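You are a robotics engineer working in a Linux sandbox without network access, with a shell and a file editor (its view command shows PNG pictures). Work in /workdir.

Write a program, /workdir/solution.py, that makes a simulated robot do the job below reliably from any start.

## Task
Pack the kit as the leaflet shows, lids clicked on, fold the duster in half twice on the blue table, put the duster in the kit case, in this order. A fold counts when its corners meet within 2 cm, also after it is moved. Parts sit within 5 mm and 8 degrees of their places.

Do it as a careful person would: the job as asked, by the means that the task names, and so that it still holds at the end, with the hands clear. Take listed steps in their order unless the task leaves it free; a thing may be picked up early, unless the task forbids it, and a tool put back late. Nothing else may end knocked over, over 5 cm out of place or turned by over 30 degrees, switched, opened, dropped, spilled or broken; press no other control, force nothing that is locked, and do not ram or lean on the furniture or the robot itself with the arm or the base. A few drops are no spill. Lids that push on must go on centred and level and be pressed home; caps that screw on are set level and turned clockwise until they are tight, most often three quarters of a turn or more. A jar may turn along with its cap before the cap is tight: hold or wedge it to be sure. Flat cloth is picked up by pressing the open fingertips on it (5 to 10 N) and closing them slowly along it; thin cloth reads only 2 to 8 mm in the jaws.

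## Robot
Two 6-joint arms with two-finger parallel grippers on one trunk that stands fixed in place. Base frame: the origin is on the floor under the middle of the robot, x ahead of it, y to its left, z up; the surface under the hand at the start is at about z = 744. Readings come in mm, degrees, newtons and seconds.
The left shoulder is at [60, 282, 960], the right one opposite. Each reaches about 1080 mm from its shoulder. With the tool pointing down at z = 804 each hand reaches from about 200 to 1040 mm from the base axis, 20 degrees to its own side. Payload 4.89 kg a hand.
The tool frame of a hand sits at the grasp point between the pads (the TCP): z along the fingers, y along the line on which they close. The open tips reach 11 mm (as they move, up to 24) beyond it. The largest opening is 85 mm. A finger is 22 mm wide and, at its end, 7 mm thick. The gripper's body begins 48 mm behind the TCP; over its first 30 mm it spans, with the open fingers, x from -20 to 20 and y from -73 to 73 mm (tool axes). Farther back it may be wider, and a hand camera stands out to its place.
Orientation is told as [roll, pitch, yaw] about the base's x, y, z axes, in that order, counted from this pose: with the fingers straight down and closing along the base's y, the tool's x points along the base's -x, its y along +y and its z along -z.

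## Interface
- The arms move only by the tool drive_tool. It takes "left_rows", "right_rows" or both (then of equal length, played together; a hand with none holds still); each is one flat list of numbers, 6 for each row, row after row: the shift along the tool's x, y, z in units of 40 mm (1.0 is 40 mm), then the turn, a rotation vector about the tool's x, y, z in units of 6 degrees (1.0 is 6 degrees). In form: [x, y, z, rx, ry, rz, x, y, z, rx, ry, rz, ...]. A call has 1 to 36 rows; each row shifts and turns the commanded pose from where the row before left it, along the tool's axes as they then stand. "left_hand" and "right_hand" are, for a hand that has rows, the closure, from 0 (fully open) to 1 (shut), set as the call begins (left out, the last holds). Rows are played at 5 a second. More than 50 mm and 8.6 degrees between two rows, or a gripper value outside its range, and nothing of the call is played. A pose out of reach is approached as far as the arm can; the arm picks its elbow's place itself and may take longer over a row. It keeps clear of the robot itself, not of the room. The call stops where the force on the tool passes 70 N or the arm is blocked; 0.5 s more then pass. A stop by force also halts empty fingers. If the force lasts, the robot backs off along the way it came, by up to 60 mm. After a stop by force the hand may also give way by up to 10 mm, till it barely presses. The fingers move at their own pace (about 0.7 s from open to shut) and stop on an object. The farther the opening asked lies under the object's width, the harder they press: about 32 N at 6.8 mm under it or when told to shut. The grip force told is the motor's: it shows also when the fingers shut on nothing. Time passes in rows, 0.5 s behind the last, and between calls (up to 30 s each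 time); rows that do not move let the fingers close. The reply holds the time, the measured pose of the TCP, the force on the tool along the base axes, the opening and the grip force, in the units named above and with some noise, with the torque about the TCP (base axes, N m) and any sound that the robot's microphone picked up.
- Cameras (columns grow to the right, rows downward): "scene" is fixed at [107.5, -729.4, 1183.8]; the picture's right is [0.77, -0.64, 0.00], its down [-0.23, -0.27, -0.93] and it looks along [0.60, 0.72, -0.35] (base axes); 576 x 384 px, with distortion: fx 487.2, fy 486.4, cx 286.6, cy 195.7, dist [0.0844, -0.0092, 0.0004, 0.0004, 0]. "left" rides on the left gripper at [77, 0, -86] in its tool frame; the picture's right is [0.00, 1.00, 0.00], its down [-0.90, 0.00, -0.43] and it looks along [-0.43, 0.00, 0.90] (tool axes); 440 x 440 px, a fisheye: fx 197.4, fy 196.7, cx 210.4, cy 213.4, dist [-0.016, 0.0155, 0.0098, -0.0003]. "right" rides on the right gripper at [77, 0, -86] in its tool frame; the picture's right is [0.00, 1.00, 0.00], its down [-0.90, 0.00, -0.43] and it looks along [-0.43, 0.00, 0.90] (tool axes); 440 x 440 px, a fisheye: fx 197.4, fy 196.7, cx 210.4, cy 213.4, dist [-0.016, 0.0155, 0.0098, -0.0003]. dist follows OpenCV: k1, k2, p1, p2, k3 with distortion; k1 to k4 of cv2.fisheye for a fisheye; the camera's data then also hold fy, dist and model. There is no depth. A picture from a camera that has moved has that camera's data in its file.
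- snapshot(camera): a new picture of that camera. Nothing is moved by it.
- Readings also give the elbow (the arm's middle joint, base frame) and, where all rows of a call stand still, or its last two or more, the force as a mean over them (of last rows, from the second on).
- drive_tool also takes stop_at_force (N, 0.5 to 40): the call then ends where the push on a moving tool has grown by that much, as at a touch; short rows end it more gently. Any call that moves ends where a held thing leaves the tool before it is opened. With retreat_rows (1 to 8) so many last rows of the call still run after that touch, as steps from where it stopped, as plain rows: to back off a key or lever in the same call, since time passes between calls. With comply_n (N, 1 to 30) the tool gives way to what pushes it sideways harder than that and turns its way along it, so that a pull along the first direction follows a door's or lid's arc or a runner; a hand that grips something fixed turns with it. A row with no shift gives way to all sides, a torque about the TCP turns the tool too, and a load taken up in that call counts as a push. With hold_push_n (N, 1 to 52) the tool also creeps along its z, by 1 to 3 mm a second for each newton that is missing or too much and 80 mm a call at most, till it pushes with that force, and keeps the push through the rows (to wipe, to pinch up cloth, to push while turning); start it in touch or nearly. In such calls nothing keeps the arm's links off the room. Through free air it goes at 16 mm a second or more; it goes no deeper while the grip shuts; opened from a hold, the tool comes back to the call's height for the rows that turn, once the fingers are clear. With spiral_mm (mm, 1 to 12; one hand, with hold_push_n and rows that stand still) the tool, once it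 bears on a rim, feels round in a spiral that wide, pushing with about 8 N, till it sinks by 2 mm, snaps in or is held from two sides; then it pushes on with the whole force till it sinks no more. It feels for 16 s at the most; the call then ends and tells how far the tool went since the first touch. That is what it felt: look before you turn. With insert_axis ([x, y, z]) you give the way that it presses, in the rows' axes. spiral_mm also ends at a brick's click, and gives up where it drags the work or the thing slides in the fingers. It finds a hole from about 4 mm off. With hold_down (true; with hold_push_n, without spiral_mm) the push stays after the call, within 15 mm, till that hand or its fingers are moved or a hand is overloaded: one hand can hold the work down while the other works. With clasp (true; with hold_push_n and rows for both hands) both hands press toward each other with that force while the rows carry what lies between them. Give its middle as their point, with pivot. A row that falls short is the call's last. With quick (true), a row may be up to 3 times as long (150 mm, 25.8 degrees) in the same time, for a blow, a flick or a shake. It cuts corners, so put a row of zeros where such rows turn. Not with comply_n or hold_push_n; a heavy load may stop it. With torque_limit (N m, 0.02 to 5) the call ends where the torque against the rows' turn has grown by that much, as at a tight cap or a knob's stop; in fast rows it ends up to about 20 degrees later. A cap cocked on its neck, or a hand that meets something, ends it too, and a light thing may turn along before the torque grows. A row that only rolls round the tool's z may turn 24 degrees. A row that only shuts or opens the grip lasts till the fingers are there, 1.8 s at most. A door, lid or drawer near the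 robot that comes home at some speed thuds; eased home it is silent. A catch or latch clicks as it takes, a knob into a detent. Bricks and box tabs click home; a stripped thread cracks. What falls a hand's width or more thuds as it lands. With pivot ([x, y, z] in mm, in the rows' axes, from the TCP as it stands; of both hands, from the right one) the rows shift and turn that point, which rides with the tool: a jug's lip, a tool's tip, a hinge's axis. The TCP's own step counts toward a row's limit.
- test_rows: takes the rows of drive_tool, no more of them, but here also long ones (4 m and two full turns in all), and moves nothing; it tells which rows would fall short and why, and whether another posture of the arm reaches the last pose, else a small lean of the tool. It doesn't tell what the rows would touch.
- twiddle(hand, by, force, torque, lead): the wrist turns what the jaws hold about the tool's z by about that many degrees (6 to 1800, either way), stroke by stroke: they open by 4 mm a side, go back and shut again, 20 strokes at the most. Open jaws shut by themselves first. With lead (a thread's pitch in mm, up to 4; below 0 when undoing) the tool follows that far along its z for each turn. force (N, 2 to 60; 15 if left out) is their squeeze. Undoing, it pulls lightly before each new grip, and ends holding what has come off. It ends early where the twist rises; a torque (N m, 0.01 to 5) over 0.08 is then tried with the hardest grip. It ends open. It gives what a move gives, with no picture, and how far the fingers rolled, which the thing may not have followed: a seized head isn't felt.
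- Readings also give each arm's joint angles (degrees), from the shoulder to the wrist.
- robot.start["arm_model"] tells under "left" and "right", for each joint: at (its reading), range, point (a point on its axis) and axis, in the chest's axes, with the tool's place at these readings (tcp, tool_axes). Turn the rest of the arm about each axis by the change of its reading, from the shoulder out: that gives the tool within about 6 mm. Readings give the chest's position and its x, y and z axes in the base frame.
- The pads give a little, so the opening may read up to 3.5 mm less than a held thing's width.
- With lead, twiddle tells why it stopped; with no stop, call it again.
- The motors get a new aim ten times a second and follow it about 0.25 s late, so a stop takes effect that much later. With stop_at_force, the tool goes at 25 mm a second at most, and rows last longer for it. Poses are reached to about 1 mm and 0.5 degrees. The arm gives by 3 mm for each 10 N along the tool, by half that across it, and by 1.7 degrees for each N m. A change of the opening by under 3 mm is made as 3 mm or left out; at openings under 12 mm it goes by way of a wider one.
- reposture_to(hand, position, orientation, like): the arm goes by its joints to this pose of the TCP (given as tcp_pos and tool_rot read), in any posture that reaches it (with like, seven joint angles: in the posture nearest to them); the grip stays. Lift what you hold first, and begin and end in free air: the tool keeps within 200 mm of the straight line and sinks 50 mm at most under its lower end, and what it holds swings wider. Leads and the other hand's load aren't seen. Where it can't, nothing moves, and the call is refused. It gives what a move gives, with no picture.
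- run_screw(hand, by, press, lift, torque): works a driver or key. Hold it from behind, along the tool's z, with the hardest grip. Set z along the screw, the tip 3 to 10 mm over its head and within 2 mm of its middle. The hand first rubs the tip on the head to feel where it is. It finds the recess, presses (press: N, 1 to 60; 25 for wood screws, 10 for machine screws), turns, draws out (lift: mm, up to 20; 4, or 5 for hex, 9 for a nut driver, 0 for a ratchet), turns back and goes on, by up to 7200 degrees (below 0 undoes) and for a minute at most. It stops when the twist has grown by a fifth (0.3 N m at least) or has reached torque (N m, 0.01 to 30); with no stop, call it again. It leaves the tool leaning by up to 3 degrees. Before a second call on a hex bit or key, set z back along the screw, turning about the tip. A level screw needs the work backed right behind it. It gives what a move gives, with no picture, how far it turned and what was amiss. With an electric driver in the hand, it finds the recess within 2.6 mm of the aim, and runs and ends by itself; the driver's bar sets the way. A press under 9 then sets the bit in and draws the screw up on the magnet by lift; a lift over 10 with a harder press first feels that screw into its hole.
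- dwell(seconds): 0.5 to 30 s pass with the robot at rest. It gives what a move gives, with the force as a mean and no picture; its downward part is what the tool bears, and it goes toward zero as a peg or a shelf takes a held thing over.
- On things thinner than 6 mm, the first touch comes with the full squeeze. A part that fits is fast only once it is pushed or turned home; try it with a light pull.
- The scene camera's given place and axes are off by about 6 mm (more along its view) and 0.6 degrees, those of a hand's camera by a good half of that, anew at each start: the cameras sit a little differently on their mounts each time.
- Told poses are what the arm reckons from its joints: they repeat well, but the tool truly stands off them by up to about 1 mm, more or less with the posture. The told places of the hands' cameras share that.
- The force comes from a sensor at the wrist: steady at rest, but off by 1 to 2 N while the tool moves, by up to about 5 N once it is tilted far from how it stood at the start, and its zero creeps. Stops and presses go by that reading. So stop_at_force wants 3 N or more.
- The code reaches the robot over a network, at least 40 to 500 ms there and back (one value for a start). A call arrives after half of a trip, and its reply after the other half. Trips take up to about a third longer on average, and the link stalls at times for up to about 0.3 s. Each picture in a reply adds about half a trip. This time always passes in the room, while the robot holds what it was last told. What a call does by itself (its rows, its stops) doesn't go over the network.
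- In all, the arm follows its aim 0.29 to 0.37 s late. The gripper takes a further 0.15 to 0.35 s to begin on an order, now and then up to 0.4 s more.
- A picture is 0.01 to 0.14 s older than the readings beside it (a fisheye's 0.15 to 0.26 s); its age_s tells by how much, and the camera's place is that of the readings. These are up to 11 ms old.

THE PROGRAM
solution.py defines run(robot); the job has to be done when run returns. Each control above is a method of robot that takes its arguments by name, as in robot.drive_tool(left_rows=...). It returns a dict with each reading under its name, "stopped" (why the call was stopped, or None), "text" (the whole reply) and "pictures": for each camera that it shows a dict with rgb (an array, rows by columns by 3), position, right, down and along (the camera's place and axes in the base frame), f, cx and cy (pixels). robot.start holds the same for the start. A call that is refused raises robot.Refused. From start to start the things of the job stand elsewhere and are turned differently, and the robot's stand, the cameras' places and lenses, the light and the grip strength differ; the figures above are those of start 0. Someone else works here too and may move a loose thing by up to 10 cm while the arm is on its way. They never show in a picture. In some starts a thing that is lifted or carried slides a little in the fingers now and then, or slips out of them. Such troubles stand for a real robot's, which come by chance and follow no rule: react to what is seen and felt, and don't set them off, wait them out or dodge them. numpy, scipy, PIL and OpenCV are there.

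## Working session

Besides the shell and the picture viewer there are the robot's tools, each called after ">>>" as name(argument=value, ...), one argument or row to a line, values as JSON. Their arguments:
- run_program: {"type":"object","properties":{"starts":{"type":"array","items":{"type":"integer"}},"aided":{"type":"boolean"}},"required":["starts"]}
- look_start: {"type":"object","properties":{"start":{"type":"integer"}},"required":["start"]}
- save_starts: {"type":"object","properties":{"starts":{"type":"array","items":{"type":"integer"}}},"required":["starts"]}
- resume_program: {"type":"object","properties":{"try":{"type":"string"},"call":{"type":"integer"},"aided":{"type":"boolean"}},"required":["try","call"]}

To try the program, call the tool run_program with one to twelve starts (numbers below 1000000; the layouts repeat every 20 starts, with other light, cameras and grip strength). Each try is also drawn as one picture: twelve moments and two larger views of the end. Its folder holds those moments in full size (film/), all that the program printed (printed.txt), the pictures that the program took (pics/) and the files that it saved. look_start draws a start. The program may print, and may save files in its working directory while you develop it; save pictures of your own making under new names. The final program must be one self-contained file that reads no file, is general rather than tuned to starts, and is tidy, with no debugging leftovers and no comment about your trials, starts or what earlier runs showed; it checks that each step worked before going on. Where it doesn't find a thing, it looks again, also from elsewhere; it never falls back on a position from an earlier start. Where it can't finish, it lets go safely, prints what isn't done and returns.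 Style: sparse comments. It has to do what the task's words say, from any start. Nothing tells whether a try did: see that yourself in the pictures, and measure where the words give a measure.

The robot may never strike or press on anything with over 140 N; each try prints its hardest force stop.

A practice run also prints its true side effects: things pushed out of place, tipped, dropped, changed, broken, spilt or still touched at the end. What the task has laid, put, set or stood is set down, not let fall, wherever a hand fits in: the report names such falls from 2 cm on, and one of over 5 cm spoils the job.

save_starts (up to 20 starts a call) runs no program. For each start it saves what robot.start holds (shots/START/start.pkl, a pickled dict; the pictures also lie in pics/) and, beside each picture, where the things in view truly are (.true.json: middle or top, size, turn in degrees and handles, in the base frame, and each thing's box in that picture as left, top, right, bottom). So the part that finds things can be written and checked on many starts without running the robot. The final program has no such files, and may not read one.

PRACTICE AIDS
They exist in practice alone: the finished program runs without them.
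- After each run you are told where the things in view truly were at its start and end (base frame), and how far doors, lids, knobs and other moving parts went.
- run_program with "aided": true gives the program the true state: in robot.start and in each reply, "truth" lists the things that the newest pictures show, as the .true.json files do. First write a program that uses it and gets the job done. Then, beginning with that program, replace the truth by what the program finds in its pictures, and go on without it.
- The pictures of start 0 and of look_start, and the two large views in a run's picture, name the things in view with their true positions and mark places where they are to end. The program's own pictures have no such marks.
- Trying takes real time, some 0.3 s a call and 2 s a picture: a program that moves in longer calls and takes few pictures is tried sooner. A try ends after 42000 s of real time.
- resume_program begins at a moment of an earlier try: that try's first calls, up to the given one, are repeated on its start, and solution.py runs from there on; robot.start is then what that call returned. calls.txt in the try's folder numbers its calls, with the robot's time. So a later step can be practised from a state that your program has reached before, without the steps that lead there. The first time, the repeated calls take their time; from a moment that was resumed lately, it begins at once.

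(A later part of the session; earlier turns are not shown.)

```bash
cd /workdir && ls && ls dev dev/src && wc -l dev/src/*
```

```text
dev
pics
runs
shots
solution.py
start0
dev:
__pycache__
a.py
bot.py
build.py
cal24.pkl
cam.py
cl0.py
ed.py
fx.pkl
mont.py
off.py
pack0.py
pstat.py
show.sh
src
stack.py
sv.py
t1.py
t2.py
t3.py
t4.py
t5.py
vis.py

dev/src:
1_base.py
2_vision.py
3_motion.py
4_room.py
5_pack.py
8_dbg.py
9_run.py
  112 dev/src/1_base.py
  247 dev/src/2_vision.py
  123 dev/src/3_motion.py
  167 dev/src/4_room.py
  229 dev/src/5_pack.py
   61 dev/src/8_dbg.py
   12 dev/src/9_run.py
  951 total
```

```bash
cd /workdir && cat dev/src/1_base* dev/src/2_vision*
```

```text
"""Packs the cleaning kit, folds the duster twice and lays it in the case. Units: mm, degrees, N."""
import itertools
from collections import namedtuple

import cv2
import numpy as np
from scipy import ndimage
from scipy.optimize import linear_sum_assignment
from scipy.spatial.distance import cdist
from scipy.spatial.transform import Rotation

HANDS = ("left", "right")
SIDE = {"left": 1, "right": -1}
OTHER = {"left": "right", "right": "left"}
UP = np.array([0.0, 0.0, 1.0])
TIP = 24.6  # shut fingertips beyond the TCP
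FULL_STRETCH = 811


class Trouble(Exception):
    """A step did not work."""


def vec(*parts):
    return np.concatenate([np.ravel(p) for p in parts]).astype(float)


def norm(v):
    return np.linalg.norm(v, axis=-1)


def unit(v):
    return v / (norm(v)[..., None] + 1e-12)


def toward(angle):
    a = np.radians(angle)
    return np.stack([np.cos(a), np.sin(a)], -1)


def bearing(v):
    return np.degrees(np.arctan2(v[..., 1], v[..., 0]))


def left_of(v):
    return np.stack([-v[..., 1], v[..., 0]], -1)


def wrap(angle, around=0.0, period=360.0):
    return (angle - around + period / 2) % period - period / 2 + around


def at_height(xy, z):
    return np.concatenate([xy, np.broadcast_to(z, np.shape(xy)[:-1])[..., None]], -1)


def ramp(v, zero, one):
    return np.clip((v - zero) / (one - zero), 0, 1)


def spin(*rotvec):
    return Rotation.from_rotvec(vec(*rotvec), degrees=True).as_matrix()


def grid(low, high, step):
    axes = [np.arange(a, b + step / 2, step, dtype=float) for a, b in zip(low, high)]
    return np.stack(np.meshgrid(*axes, indexing="ij"), -1)


def largest(mask):
    labels, count = ndimage.label(mask)
    return labels == 1 + np.bincount(labels.ravel())[1:].argmax() if count else mask


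class Shape:
    """A convex solid: a point or rectangle (half sizes), widened by a profile of (radius, height)."""

    def __init__(self, profile, half=(0, 0), kind="part"):
        around = toward(np.arange(3.75, 360, 7.5))
        self.points = np.vstack([at_height(np.sign(around) * half + around * r, z) for r, z in profile])
        self.half, self.height = self.points.max(0)[:2], self.points[:, 2].max()
        self.round, self.kind = not any(half), kind

    def cloud(self, size, yaw=0, tilt=0):
        """Its points when it rests with its middle over the origin, tipped about its y by tilt."""
        points = (self.points - UP * self.height / 2) @ (spin(0, 0, yaw) @ spin(0, tilt, 0)).T * size
        return points - UP * points[:, 2].min()


# The kit at unit size; its true size is measured on the case.
DECK, WELL_FLOOR, TRAY_FLOOR, ROW = 22.3, 9.8, 4.0, 91.8
TRAY, TRAY_HALF = vec(0, -43), vec(120, 90)
CASE = Shape([(7, 0), (8.6, DECK)], (116, 128.5), "case")
JAR = Shape([(20.5, 0), (21.7, 1.5), (22.1, 28), (20.5, 36.7)])
LID = Shape([(23.5, 0), (23.5, 9.5), (22.5, 11)])
BRUSH = Shape([(1, 0), (3, 16), (3, 28.5), (1.5, 30.5)], (10.9, 32.2))
BOTTLE = Shape([(15, 0), (16.5, 1.5), (16.5, 58), (8, 75), (3.6, 86.5)])
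CAP = Shape([(11.5, 0), (11.4, 20.8)])
JAR_WELL = Shape([(23.1, 0)], kind="hole")
BOTTLE_WELL = Shape([(17.55, 0)], kind="hole")
SLOT = Shape([(2, 0)], (12.8, 34.2), "hole")

# along: place in the row; seat: height of its foot when packed; hold: fingertips above its foot
Part = namedtuple("Part", "name shape colour along seat hold well on")
PARTS = {p.name: p for p in (
    Part("black jar", JAR, "black", 30.4, WELL_FLOOR, 17, JAR_WELL, None),
    Part("brown jar", JAR, "brown", -36.2, WELL_FLOOR, 17, JAR_WELL, None),
    Part("black lid", LID, "black", 30.4, 39.5, 2.2, None, "black jar"),
    Part("brown lid", LID, "brown", -36.2, 39.5, 2.2, None, "brown jar"),
    Part("brush", BRUSH, "wood", 94.0, WELL_FLOOR, 18, SLOT, None),
    Part("bottle", BOTTLE, "bottle", -96.3, WELL_FLOOR, 30, BOTTLE_WELL, None),
    Part("cap", CAP, "white", -96.3, 80.0, 5, None, "bottle"))}
def pixels(image, uv, blend=cv2.INTER_LINEAR):
    flat = np.resize(uv.astype(np.float32), (uv.size // 2048 + 1, 1024, 2))
    out = cv2.remap(image, flat, None, blend)
    return out.reshape(-1, *image.shape[2:])[:uv.size // 2].reshape(uv.shape[:-1] + image.shape[2:])


class Camera:
    """What is learnt about a hand's camera: the error of its mount and the table's tint in it."""

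    def __init__(self):
        self.error = np.zeros(6)
        self.tint = None

    def learn_tint(self, views):
        chroma = np.vstack([v.chroma[20:230:3, 60:360:3].reshape(-1, 2) for v in views])
        blue = chroma[(chroma[:, 0] < -0.1) & (chroma[:, 1] < 0.12)]
        if len(blue) < 300:
            raise Trouble("the blue table is not in view")
        self.tint = np.median(blue, 0)
        for v in views:
            v.colours = None


class View:
    """A fisheye picture, with the pose of the tool and the boxes on it that block the sight."""

    def __init__(self, picture, camera, tool, boxes):
        self.rgb = np.asarray(picture["rgb"], np.float32)
        self.grey = self.rgb.mean(2)
        self.blue = 120 * (self.rgb[..., 2] - self.rgb[..., 0]) / (self.grey + 6)
        self.camera, self.tool, self.boxes = camera, tool, boxes
        u, _, vt = np.linalg.svd(np.array([picture[k] for k in ("right", "down", "along")], float).T)
        self.told = vec(picture["position"]), u @ vt
        self.focal, self.centre = vec(picture["f"], picture["fy"]), vec(picture["cx"], picture["cy"])
        self.lens = vec(vec(picture["dist"])[::-1], 1)
        self.log = np.log(cv2.GaussianBlur(self.rgb, (0, 0), 0.7) + 6)
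        r, g, b = self.log.transpose(2, 0, 1)
        self.chroma, self.light = np.dstack([r - b, g - (r + b) / 2]), g
        self.colours = None

    @property
    def eye(self):
        return self.told[0] + self.told[1] @ self.camera.error[:3]

    def project(self, points):
        q = (points - self.eye) @ self.told[1] @ spin(self.camera.error[3:])
        off = norm(q[..., :2]) + 1e-9
        angle = np.minimum(np.arctan2(off, q[..., 2]), 1.5)
        return q[..., :2] * (angle * np.polyval(self.lens, angle ** 2) / off)[..., None] * self.focal + self.centre

    def sees(self, points):
        seen = norm(self.project(points) - self.centre) < 207
        eye = (self.eye - self.tool[0]) @ self.tool[1]
        ray = (points - self.eye) @ self.tool[1] + 1e-9
        for low, high in self.boxes:
            a, b = (low - eye) / ray, (high - eye) / ray
            seen &= np.minimum(a, b).max(-1) > np.minimum(np.maximum(a, b).min(-1), 1)
        return seen

    def colour(self, name, points):
        """How much the points look like the named colour, from 0 to 1."""
        if self.colours is None:
            warm, green = (self.chroma - self.camera.tint).transpose(2, 0, 1)
            table = ramp(abs(warm), 0.2, 0.09) * ramp(abs(green), 0.14, 0.07)
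            light = self.light - np.median(self.light[table >= min(0.9, table.max())])
            grey = ramp(warm, 0.09, 0.2) * ramp(warm, 0.7, 0.5) * ramp(green, 0.2, 0.12)
            brown = ramp(warm, 0.38, 0.58) * ramp(green, 0.27, 0.18)
            white = grey * ramp(light, -0.35, 0.15)
            teal = ramp(green, 0.07, 0.16) * ramp(warm, 0.4, 0.2)
            self.colours = {
                "table": table * ramp(light, -1.2, -0.8), "grey": grey, "white": white,
                "black": grey * ramp(light, 0.55, -0.2), "brown": brown * ramp(light, 1.2, -0.2),
                "wood": brown * ramp(light, -1.2, -0.05), "bottle": np.maximum(teal, 0.6 * white),
                "yellow": ramp(warm, 0.45, 0.85) * ramp(green, 0.08, 0.22)}
        return pixels(self.colours[name].astype(np.float32), self.project(points))

    def edges(self, points, tangents, kind, reach):
        """The strongest edge across an outline at each point: its pixel, normal and weight."""
        uv = self.project(points)
        along = unit(self.project(points + tangents / 2) - uv)
        normal = left_of(along)
        steps = np.arange(-reach - 1.25, reach + 1.3, 0.25)
        line = uv[:, None] + normal[:, None] * steps[:, None]
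        image = {"hole": self.grey, "pad": self.grey, "case": self.blue, "part": self.rgb}[kind]
        profile = sum(pixels(image, line + k * along[:, None], cv2.INTER_CUBIC) for k in (-1, 0, 1))
        slope = ndimage.gaussian_filter1d(profile, 2.4, axis=1, order=1, mode="nearest") * 4 / 3
        slope = norm(slope) / 1.7 if kind == "part" else slope
        best = slope[:, 5:-5].argmax(1) + 5
        a, b, c = (slope[np.arange(len(uv)), best + k] for k in (-1, 0, 1))
        shift = steps[best] + np.clip((a - c) / np.minimum(a - 2 * b + c, -1e-9), -1, 1) / 8
        return uv + normal * shift[:, None], normal, ramp(b, 1, 6) * (b >= np.maximum(a, c))


Outline = namedtuple("Outline", "view points tangents kind")


def silhouette(cloud, eye, count):
    """The shadow that an eye's rays cast of a cloud on the plane z = 0: its points and normals."""
    flat = eye[:2] + (cloud[:, :2] - eye[:2]) * eye[2] / (eye[2] - cloud[:, 2:])
    hull = flat[cv2.convexHull(flat.astype(np.float32), returnPoints=False).ravel()]
    centre, rays = (hull.min(0) + hull.max(0)) / 2, toward(np.arange(count) * 360 / count)
    normal = left_of(unit(hull - np.roll(hull, -1, 0)))
    nearness = rays @ normal.T / (((hull - centre) * normal).sum(1) + 1e-9)
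    return at_height(centre + rays / nearness.max(1)[:, None], 0), at_height(normal[nearness.argmax(1)], 0)


def trace(view, shape, foot, yaw, size, tilt=0):
    points, normals = silhouette(shape.cloud(size, yaw, tilt), view.eye - foot, 48)
    return Outline(view, foot + points, np.cross(UP, normals), shape.kind)


def fit(model, guess, spread, reaches=(4, 2.5, 1.5)):
    """Moves model(x), a list of outlines, onto the pictures' edges. Gives x and the share that fits."""
    guess, spread = vec(guess), vec(spread)
    x = guess.copy()
    for reach in reaches:
        outlines = model(x)
        seen = vec(*[o.view.sees(o.points) | (o.kind == "pad") for o in outlines])
        found = [o.view.edges(o.points, o.tangents, o.kind, reach) for o in outlines]
        edge, normal, weight = (np.concatenate(column) for column in zip(*found))

        def gaps(at):
            return ((np.vstack([o.view.project(o.points) for o in model(at)]) - edge) * normal).sum(1)

        start = gaps(x)
        slopes = np.stack([(gaps(x + d) - start) * 100 for d in np.eye(len(x)) / 100], 1)
        step, prior = 0 * x, 0.3 / spread ** 2
        for tolerance in reach / vec(1.5, 2, 3, 4, 5, 5):
            w = seen * weight / (1 + ((start + slopes @ step) / tolerance) ** 2) ** 2
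            step = np.linalg.solve(slopes.T * w @ slopes + np.diag(prior), prior * (guess - x) - slopes.T * w @ start)
        x = x + step
    return x, (seen * weight * (abs(gaps(x)) < 0.8)).sum() / max(seen.sum(), 0.3 * len(seen))


def fit_solid(view, shape, foot, yaw, size, tilt):
    """Place and yaw of a solid, and the share of its outline that fits."""
    x, share = fit(lambda x: [trace(view, shape, vec(x[:2], foot[2]), x[2], x[3] / 100, tilt)],
                   vec(foot[:2], yaw, size * 100), (10, 10, 10, 0.5))
    return x[:3], share


def pad_outline(view):
    """The silhouette of the open fingers' pads."""
    points, tangents = [], []
    for side in (-1, 1):
        corners = np.array([[9.55, 49.1, 8.3], [9.55, 42.1, 8.3], [-9.55, 42.1, 8.3], [-9.55, 42.1, -24]]) * (1, side, 1)
        for a, b in zip(corners, corners[1:]):
            points += [a + (b - a) * t for t in np.linspace(0.25, 0.75, 12)]
            tangents += [unit(b - a) * side] * 12
    tcp, axes = view.tool
    return Outline(view, tcp + np.array(points) @ axes.T, np.array(tangents) @ axes.T, "pad")


def find_pads(views):
    """Shifts the camera on its mount until the fingers are where its pictures have them."""
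    view, points, tangents, _ = pad_outline(views[0])
    grey = np.mean([v.grey for v in views], 0)
    normal = left_of(unit(view.project(points + tangents) - view.project(points)))
    shifts = grid((-10, -12, -15), (10, 12, 15), 1.25).reshape(-1, 3)
    uv = view.project(points - (shifts @ view.told[1].T)[:, None])
    contrast = np.clip(pixels(grey, uv + 1.5 * normal) - pixels(grey, uv - 1.5 * normal), -25, 25)
    view.camera.error[:3] += shifts[contrast.mean(1).argmax()]


def mosaic(views, colour, points):
    """A colour's strength at the points in each view, NaN where the view does not see them."""
    return np.array([np.where(v.sees(points), v.colour(colour, points), np.nan) for v in views])


def mean_seen(values, axis=0, unseen=0.0):
    count = np.isfinite(values).sum(axis)
    return np.where(count > 0, np.nansum(values, axis) / np.maximum(count, 1), unseen)


def search_case(views, middle, z, sizes):
    """The grey rectangle with table all round it: place, yaw (but for quarter turns) and size."""
    step = 5
    points = at_height(grid(middle - 750, middle + 750, step), z)
    image = mean_seen(mosaic(views, "grey", points) - mosaic(views, "table", points)).astype(np.float32)
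    best = (-np.inf,)
    for yaw in range(0, 180, 3):
        places = (points[..., :2] - middle) @ spin(0, 0, yaw)[:2, :2].T
        turned = pixels(image, (places[..., ::-1] + 750) / step)
        for size in sizes:
            boxes = [2 * np.round(CASE.half[::-1] * size / step - 0.5).astype(int) + 1 + k for k in (-6, 0, 6)]
            inner, edge, outer = (cv2.boxFilter(turned, -1, tuple(map(int, b)), normalize=False) for b in boxes)
            score = (2 * edge - inner - outer) / (boxes[2].prod() - boxes[0].prod())
            best = max(best, (score.max(), *(middle + places.reshape(-1, 2)[score.argmax()]), yaw, size))
    if best[0] < 0.4:
        raise Trouble("the case is not in view")
    return vec(best[1:])


Spot = namedtuple("Spot", "xy yaw tilt floor")  # floor: height over the table of what it rests on


def likeness(views, colour, cloud, feet, on_table):
    """How well a solid at each of the feet explains the views: its colour inside, another one around it."""
    scores, weights = [], []
    for v in views:
        eye = v.eye - feet.mean(0)
        points, normals = silhouette(cloud, eye, 24)
        rim, ring = (feet[:, None] + points + k * normals * (1.5 + norm(eye) / 130) for k in (-1, 1))
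        inside = mosaic([v], colour, np.hstack([rim, feet[:, None] + (points[::2] + points.mean(0)) / 2]))[0]
        if on_table:
            around = 0.7 * mosaic([v], colour, ring)[0] + 0.3 * (1 - v.colour("table", ring))
            scores.append(mean_seen(inside, 1) - mean_seen(around, 1))
        else:
            step = abs(pixels(v.log, v.project(rim)) - pixels(v.log, v.project(ring))).max(-1)
            scores.append(np.sqrt(mean_seen(inside, 1)) * mean_seen(np.where(v.sees(ring), np.tanh(4 * step), np.nan), 1))
        weights.append((np.isfinite(inside).mean(1) > 0.8) / norm(eye) ** 4)
    return (np.array(scores) * weights).sum(0) / (np.sum(weights, 0) + 1e-20)


def best_match(views, part, places, z, size, tilt=0, floor=0.0):
    """The part's likeliest spot among the places, and how likely it is."""
    views = sorted(views, key=lambda v: norm(v.eye[:2] - places[0]))[:4]
    yaws = range(0, 360, 15) if tilt else [0] if part.shape.round else range(0, 180, 10)
    scores = np.array([likeness(views, part.colour, part.shape.cloud(size, yaw, tilt), at_height(places, z + floor),
                                floor == 0) for yaw in yaws])
    turn, place = np.unravel_index(scores.argmax(), scores.shape)
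    return Spot(places[place], yaws[turn], tilt, floor), scores.max()


def matches(views, part, places, z, size, tilt=0, floor=0.0):
    """The best match in each patch of places that have the part's colour, the best one first."""
    height = part.shape.cloud(size, 0, tilt)[:, 2].max()
    column = at_height(places, z + floor)[:, None] + UP * height * vec(0.1, 0.4, 0.7)[:, None]
    likely = places[mean_seen(mosaic(views, part.colour, column)).mean(1) > 0.25]
    patch = np.unique(likely // 80, axis=0, return_inverse=True)[1].ravel()
    found = [best_match(views, part, likely[patch == n], z, size, tilt, floor) for n in set(patch)]
    return sorted(found, key=lambda f: -f[1])


def search_parts(views, parts, places, z, size):
    """Finds the upright parts among the places, no two at the same one."""
    sites, best = [], {}
    for row, part in enumerate(parts):
        for spot, score in matches(views, part, places, z, size):
            site = next((i for i, s in enumerate(sites) if norm(s - spot.xy) < 30), len(sites))
            if site == len(sites):
                sites.append(spot.xy)
            best.setdefault((row, site), (spot, score))
    gain = np.zeros((len(parts), len(sites)))
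    for key, (_, score) in best.items():
        gain[key] = score * (score > 0.35)
    return {parts[r].name: best[r, s] for r, s in zip(*linear_sum_assignment(-gain ** 2)) if gain[r, s]}
```

```bash
cd /workdir && cat dev/src/3_motion* dev/src/4_room*
```

```text
# A pose is x, y, z of the shut fingertips, the yaw, and the fingers' lean toward x and y.
def frame(pose):
    axes = spin(pose[5], -pose[4], 0) @ spin(0, 0, pose[3]) @ np.diag([-1.0, 1.0, -1.0])
    return pose[:3] - axes[:, 2] * TIP, axes


def tip_gain(width):
    """How far the fingertips advance while they close from this width."""
    return TIP - 11 - 57 * (np.sqrt(1 - (width / 114 - 0.1045) ** 2) - 0.768)


def shoulder(hand):
    return vec(60, 420 * SIDE[hand], 960)


def heading(hand, xy):
    """The direction of the arm's plane with the wrist over this point."""
    way = xy[:2] - shoulder(hand)[:2]
    return bearing(way) + SIDE[hand] * np.degrees(np.arcsin(min(1, 134 / norm(way))))


def distance(hand, xy):
    return norm(xy[..., :2] - shoulder(hand)[:2])


def stretch_of(hand, pose):
    """The distance that upper arm and forearm have to span."""
    tcp, axes = frame(pose)
    wrist = tcp - axes[:, 2] * 242
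    across = vec(left_of(toward(heading(hand, wrist))), 0)
    return norm(wrist - 100 * unit(np.cross(axes[:, 2], across)) + SIDE[hand] * 134 * across - shoulder(hand))


def within_reach(hand, pose):
    """The pose, leaning outward as far as the arm needs it to."""
    pose = vec(pose)
    for _ in range(6):
        missing = stretch_of(hand, pose) - FULL_STRETCH
        if missing < 0.1:
            break
        pose[4:] += toward(heading(hand, pose)) * min(missing / 5, 8)
    return pose


def hand_boxes(width):
    """The gripper and its camera as boxes in the tool's frame."""
    half, end = width / 2, TIP - tip_gain(width)
    return [(vec(-11, half - 1, -15), vec(11, half + 9, end)), (vec(-11, -half - 9, -15), vec(11, 1 - half, end)),
            (vec(-14, half - 2, -30), vec(14, half + 24, end - 12)),
            (vec(-14, -half - 24, -30), vec(14, 2 - half, end - 12)), (vec(-45, -80, -100), vec(25, 80, -24))]


class Rig:
    """The two hands and their cameras."""

    def __init__(self, robot):
        self.robot, self.now = robot, robot.start
        self.cameras = {hand: Camera() for hand in HANDS}

    def tool(self, hand):
        turn = Rotation.from_euler("xyz", self.now[hand + "_tool_rot"], degrees=True).as_matrix()
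        return vec(self.now[hand + "_tcp_pos"]), turn @ np.diag([-1.0, 1.0, -1.0])

    def pose(self, hand):
        tcp, axes = self.tool(hand)
        lean = unit(axes[:2, 2]) * np.degrees(np.arccos(min(1, -axes[2, 2])))
        yaw = bearing(-spin(-lean[1], lean[0], 0) @ axes[:, 0])
        return vec(tcp + axes[:, 2] * TIP, wrap(yaw, heading(hand, tcp - axes[:, 2] * 242)), lean)

    def width(self, hand):
        return self.now[hand + "_gripper_width"]

    def force(self, hand):
        return vec(self.now.get(hand + "_mean force", self.now[hand + "_force"]))

    def view(self, hand, picture=None, held=()):
        picture = picture or self.robot.snapshot(camera=hand)["pictures"][hand]
        return View(picture, self.cameras[hand], self.tool(hand), hand_boxes(self.width(hand)) + list(held))

    def play(self, rows, grip=None, **options):
        """Plays the rows; tells whether a touch that was asked for ended them."""
        if grip is not None:
            options.update({hand + "_hand": float(np.clip(1 - grip / 85, 0, 1)) for hand in rows})
        for first in range(0, len(next(iter(rows.values()))), 36):
            part = {hand + "_rows": np.ravel(r[first:first + 36]).tolist() for hand, r in rows.items()}
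            self.now = self.robot.drive_tool(**part, **options)
            if self.now["stopped"]:
                if "as was asked" not in self.now["text"] and "spiral_mm" not in options:
                    raise Trouble(self.now["stopped"])
                return True
        return False

    def stay(self, hands, count, **options):
        self.play({hand: np.zeros((count, 6)) for hand in hands}, **options)

    def move(self, ways, step=45, turn=8, rest=0, **options):
        """Moves each hand through its poses, the hands in step with each other."""
        ways = {hand: np.vstack([self.pose(hand), way]) for hand, way in ways.items()}
        legs = np.diff(np.array(list(ways.values())), axis=1)
        counts = np.ceil(np.maximum(norm(legs[..., :3]) / step, norm(legs[..., 3:]) / turn).max(0) + 1e-6)
        for slower in (1, 1.3, 2, 4):
            times = vec(0, *[i + np.arange(1, n + 1) / n for i, n in enumerate(np.ceil(counts * slower))])
            rows = {}
            for hand, way in ways.items():
                poses = np.array([np.interp(times, range(len(way)), column) for column in way.T]).T
                frames = [frame(poses[0])] + [frame(within_reach(hand, p)) for p in poses[1:]]
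                frames += frames[-1:] * rest
                rows[hand] = np.array([vec((q - p) @ a / 40, Rotation.from_matrix(a.T @ b).as_rotvec(degrees=True) / 6)
                                       for (p, a), (q, b) in zip(frames, frames[1:])])
            if all(norm(r[:, :3]).max() < 1.24 and norm(r[:, 3:]).max() < 1.42 for r in rows.values()):
                break
        touched = self.play(rows, **options)
        if not touched and any(norm(self.pose(hand)[:3] - way[-1, :3]) > 30 for hand, way in ways.items()):
            raise Trouble("a hand did not get where it was sent")
        return touched

    def shift(self, hands, by, **options):
        return self.move({hand: self.pose(hand) + vec(by, 0, 0, 0) for hand in hands}, **options)

    def rise(self, hands, z, **options):
        """Straight up to at least this height."""
        poses = {hand: self.pose(hand) for hand in hands}
        self.move({hand: vec(p[:2], max(p[2], z), p[3:]) for hand, p in poses.items()}, **options)
class Room:
    """Where the table, the case and the loose parts are."""

    def __init__(self, rig):
        self.rig, self.z, self.size = rig, 744.0, 1.0
        self.spots, self.packed = {}, []
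        views = [rig.view(hand, rig.robot.start["pictures"][hand]) for hand in HANDS]
        for v in views:
            v.camera.learn_tint([v])
        self.find_table(views)

    def on_table(self, depth, sideways):
        return self.front + depth * self.inward + sideways * left_of(self.inward)

    def table_coordinates(self, xy):
        return (xy[..., :2] - self.front) @ np.stack([self.inward, left_of(self.inward)], 1)

    def in_case(self, *local):
        return self.case[:2] + spin(0, 0, self.case[2])[:2, :2] @ vec(*local) * self.size

    def case_coordinates(self, xy):
        return (xy[..., :2] - self.case[:2]) @ spin(0, 0, self.case[2])[:2, :2]

    def gap_to_case(self, xy):
        return norm(np.maximum(abs(self.case_coordinates(xy)) - CASE.half * self.size, 0))

    def find_table(self, views):
        points = grid((100, -1100), (1500, 1100), 4)
        blue = mean_seen(mosaic(views, "table", at_height(points, self.z))) > 0.5
        top = largest(ndimage.binary_opening(blue, iterations=3))
        if top.sum() < 5000:
            raise Trouble("the blue table is not in view")
        centre, sides, angle = cv2.minAreaRect(points[top].astype(np.float32))
        self.inward = toward(wrap(angle, 0, 90))
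        self.depth, self.length = sorted(sides)
        self.front = centre - self.inward * self.depth / 2

    def fit_front_edge(self, views):
        sideways = np.linspace(-0.45, 0.45, 80)[:, None] * self.length
        along = np.tile(vec(left_of(self.inward), 0), (80, 1))

        def model(x):
            points = at_height(self.on_table(x[0] - np.radians(x[1]) * sideways, sideways), self.z)
            return [Outline(v, points, along, "case") for v in views]

        x, share = fit(model, (0, 0), (20, 2), (8, 5, 3, 2))
        if share > 0.4:
            self.front, self.inward = self.on_table(x[0], 0), toward(bearing(self.inward) + x[1])

    def park(self, hand):
        home = vec(430, 640 * SIDE[hand], self.z + 310, 0, 0, 0)
        if norm(self.rig.pose(hand) - home) > 10:
            here = self.rig.pose(hand)
            self.rig.move({hand: [vec(here[:2], max(here[2], self.z + 200), here[3:]), home]})

    def overview(self, attempt=0):
        """Pictures of the whole table, from other places at each attempt."""
        views = []
        for depth, sideways in ((190, 500), (360, 330), (190, 160)):
            depth, sideways = depth - 40 * (attempt % 3), sideways + 60 * (attempt % 2)
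            self.rig.move({hand: vec(self.on_table(depth, sideways * SIDE[hand]), self.z + 270, 0, 0, 0)
                           for hand in HANDS}, grip=85, rest=1)
            views += [self.rig.view(hand) for hand in HANDS]
        return views

    def wells(self, view, case, size, z):
        """The rims of the wells that are still empty."""
        return [trace(view, p.well, vec(case[:2], z) + spin(0, 0, case[2]) @ vec(p.along, ROW, DECK) * size, case[2], size)
                for p in PARTS.values() if p.well and p.name not in self.packed]

    def calibrate(self, views, reaches):
        """Fits the case, the table's height and the cameras' mounts to the wells and the finger pads."""
        cameras = list(self.rig.cameras.values())

        def model(x):
            cameras[0].error, cameras[1].error = x[5:11], x[11:]
            return [o for v in views for o in self.wells(v, x[:3], x[3] / 100, x[4]) + [pad_outline(v)]]

        x, share = fit(model, vec(self.case, self.size * 100, self.z, *[c.error for c in cameras]),
                       (8, 8, 3, 3, 8) + 2 * (2, 2, 2, 0.4, 0.4, 0.4), reaches)
        self.case, self.size, self.z = x[:3], x[3] / 100, x[4]
        dbg("calibrate", x, share)  #D
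        return share

    def survey(self, attempt):
        """Finds the case and, with it, how the cameras sit."""
        views = self.overview(attempt)
        for camera in self.rig.cameras.values():
            own = [v for v in views if v.camera is camera]
            camera.error = np.zeros(6)
            camera.learn_tint(own)
            find_pads(own)
        found = search_case(views, self.on_table(self.depth / 2, 0), self.z + DECK, np.arange(0.9, 1.28, 0.04))
        self.size = found[3]
        self.case = max((vec(found[:2], found[2] + turn) for turn in (0, 90, 180, 270)), key=lambda case: fit(
            lambda x: [o for v in views for o in self.wells(v, x[:3], x[3] / 100, x[4])],
            vec(case, self.size * 100, self.z), (8, 8, 3, 3, 8), (6, 4, 2.5))[1])
        hand = self.packer = min(HANDS, key=lambda h: distance(h, self.case))
        self.calibrate(views, (6, 4, 2.5, 1.5))
        self.park(OTHER[hand])
        row, close = self.in_case(0, ROW - 20), []
        for turn in (-75, 0, 75):
            self.rig.move({hand: vec(row, self.z + 140, bearing(self.inward) + turn, 0, 0)}, rest=1)
            close.append(self.rig.view(hand))
        if self.calibrate(views + close, (5, 3, 2, 1.5, 1.5)) < 0.6 or not self.track_case(close):
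            raise Trouble("the wells of the case were not found")
        self.find_table(views)
        self.fit_front_edge(views)
        self.find_parts(views)

    def track_case(self, views, reaches=(6, 4, 2.5, 1.5)):
        def model(x):
            return [o for v in views for o in self.wells(v, x, self.size, self.z)
                    + [trace(v, CASE, vec(x[:2], self.z), x[2], self.size)]]

        case, share = fit(model, self.case, (4, 4, 2), reaches)
        dbg("track", case - self.case, share)  #D
        if share > 0.45:
            self.case = case
        return share > 0.45

    def look_again(self, attempt, lost=None):
        views = self.overview(attempt)
        found = search_case(views, self.case[:2], self.z + DECK * self.size, [self.size])
        self.case = vec(found[:2], wrap(found[2], self.case[2], 90))
        self.track_case(views)
        places, found = self.find_parts(views)
        if lost:
            self.find_lost(views, lost, places, found)

    def find_lost(self, views, part, places, found):
        """Looks for a part that may have fallen over, or into the case."""
        local = grid(-CASE.half, CASE.half, 4).reshape(-1, 2)
        inside = self.case[:2] + local @ spin(0, 0, self.case[2])[:2, :2].T * self.size
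        taken = np.array([(0, 9999)] + [(PARTS[name].along, ROW) for name in self.packed])
        deck = (local[:, 1] > TRAY[1] + TRAY_HALF[1]) & (cdist(local, taken).min(1) > 28)
        tray = (abs(local - TRAY) < TRAY_HALF - 8).all(1)
        options = [match for tilt in ([0] if part.shape is LID else [0, 90])
                   for where, floor in ((places, 0.0), (inside[tray], TRAY_FLOOR), (inside[deck], DECK - 2))
                   for match in matches(views, part, where, self.z, self.size, tilt, floor * self.size)]
        options = [(spot, score - 0.03 * (spot.tilt > 0) - 0.15 * (spot.floor > 0)) for spot, score in options
                   if not any(name != part.name and norm(other.xy - spot.xy) < 30 and rival > score
                              for name, (other, rival) in found.items())]
        dbg_lost(self, part, options)  #D
        spot, score = max(options, key=lambda o: o[1], default=(None, 0))
        if score < 0.4:
            raise Trouble(f"the {part.name} was not found")
        self.spots[part.name] = spot

    def find_parts(self, views):
        """Maps the bare table and the duster, and finds the loose parts."""
        cells = grid((0, -self.length / 2), (self.depth, self.length / 2), 3)
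        self.cells = self.on_table(cells[..., :1], cells[..., 1:])
        points = at_height(self.cells, self.z)
        blue = mosaic(views, "table", points)
        self.bare = np.nan_to_num(blue).max(0) > 0.6
        self.yellow = largest((mean_seen(mosaic(views, "yellow", points)) > 0.4) & ~self.bare)
        outside = self.gap_to_case(self.cells) > 6
        thick = ndimage.distance_transform_edt(~self.bare & ~self.yellow & outside) > 14
        self.gap_to_back = 3 * (ndimage.distance_transform_edt(~thick) - 14)
        inside = (cells[..., 0] > 8) & (abs(cells[..., 1]) < self.length / 2 - 30) & (self.gap_to_back > 12)
        loose = [p for p in PARTS.values() if p.name not in self.packed]
        places = self.cells[(mean_seen(blue, unseen=1) < 0.4) & inside & outside]
        found = search_parts(views, loose, places, self.z, self.size)
        self.spots = {name: spot for name, (spot, _) in found.items()}
        dbg_parts(self, views)  #D
        return places, found
```

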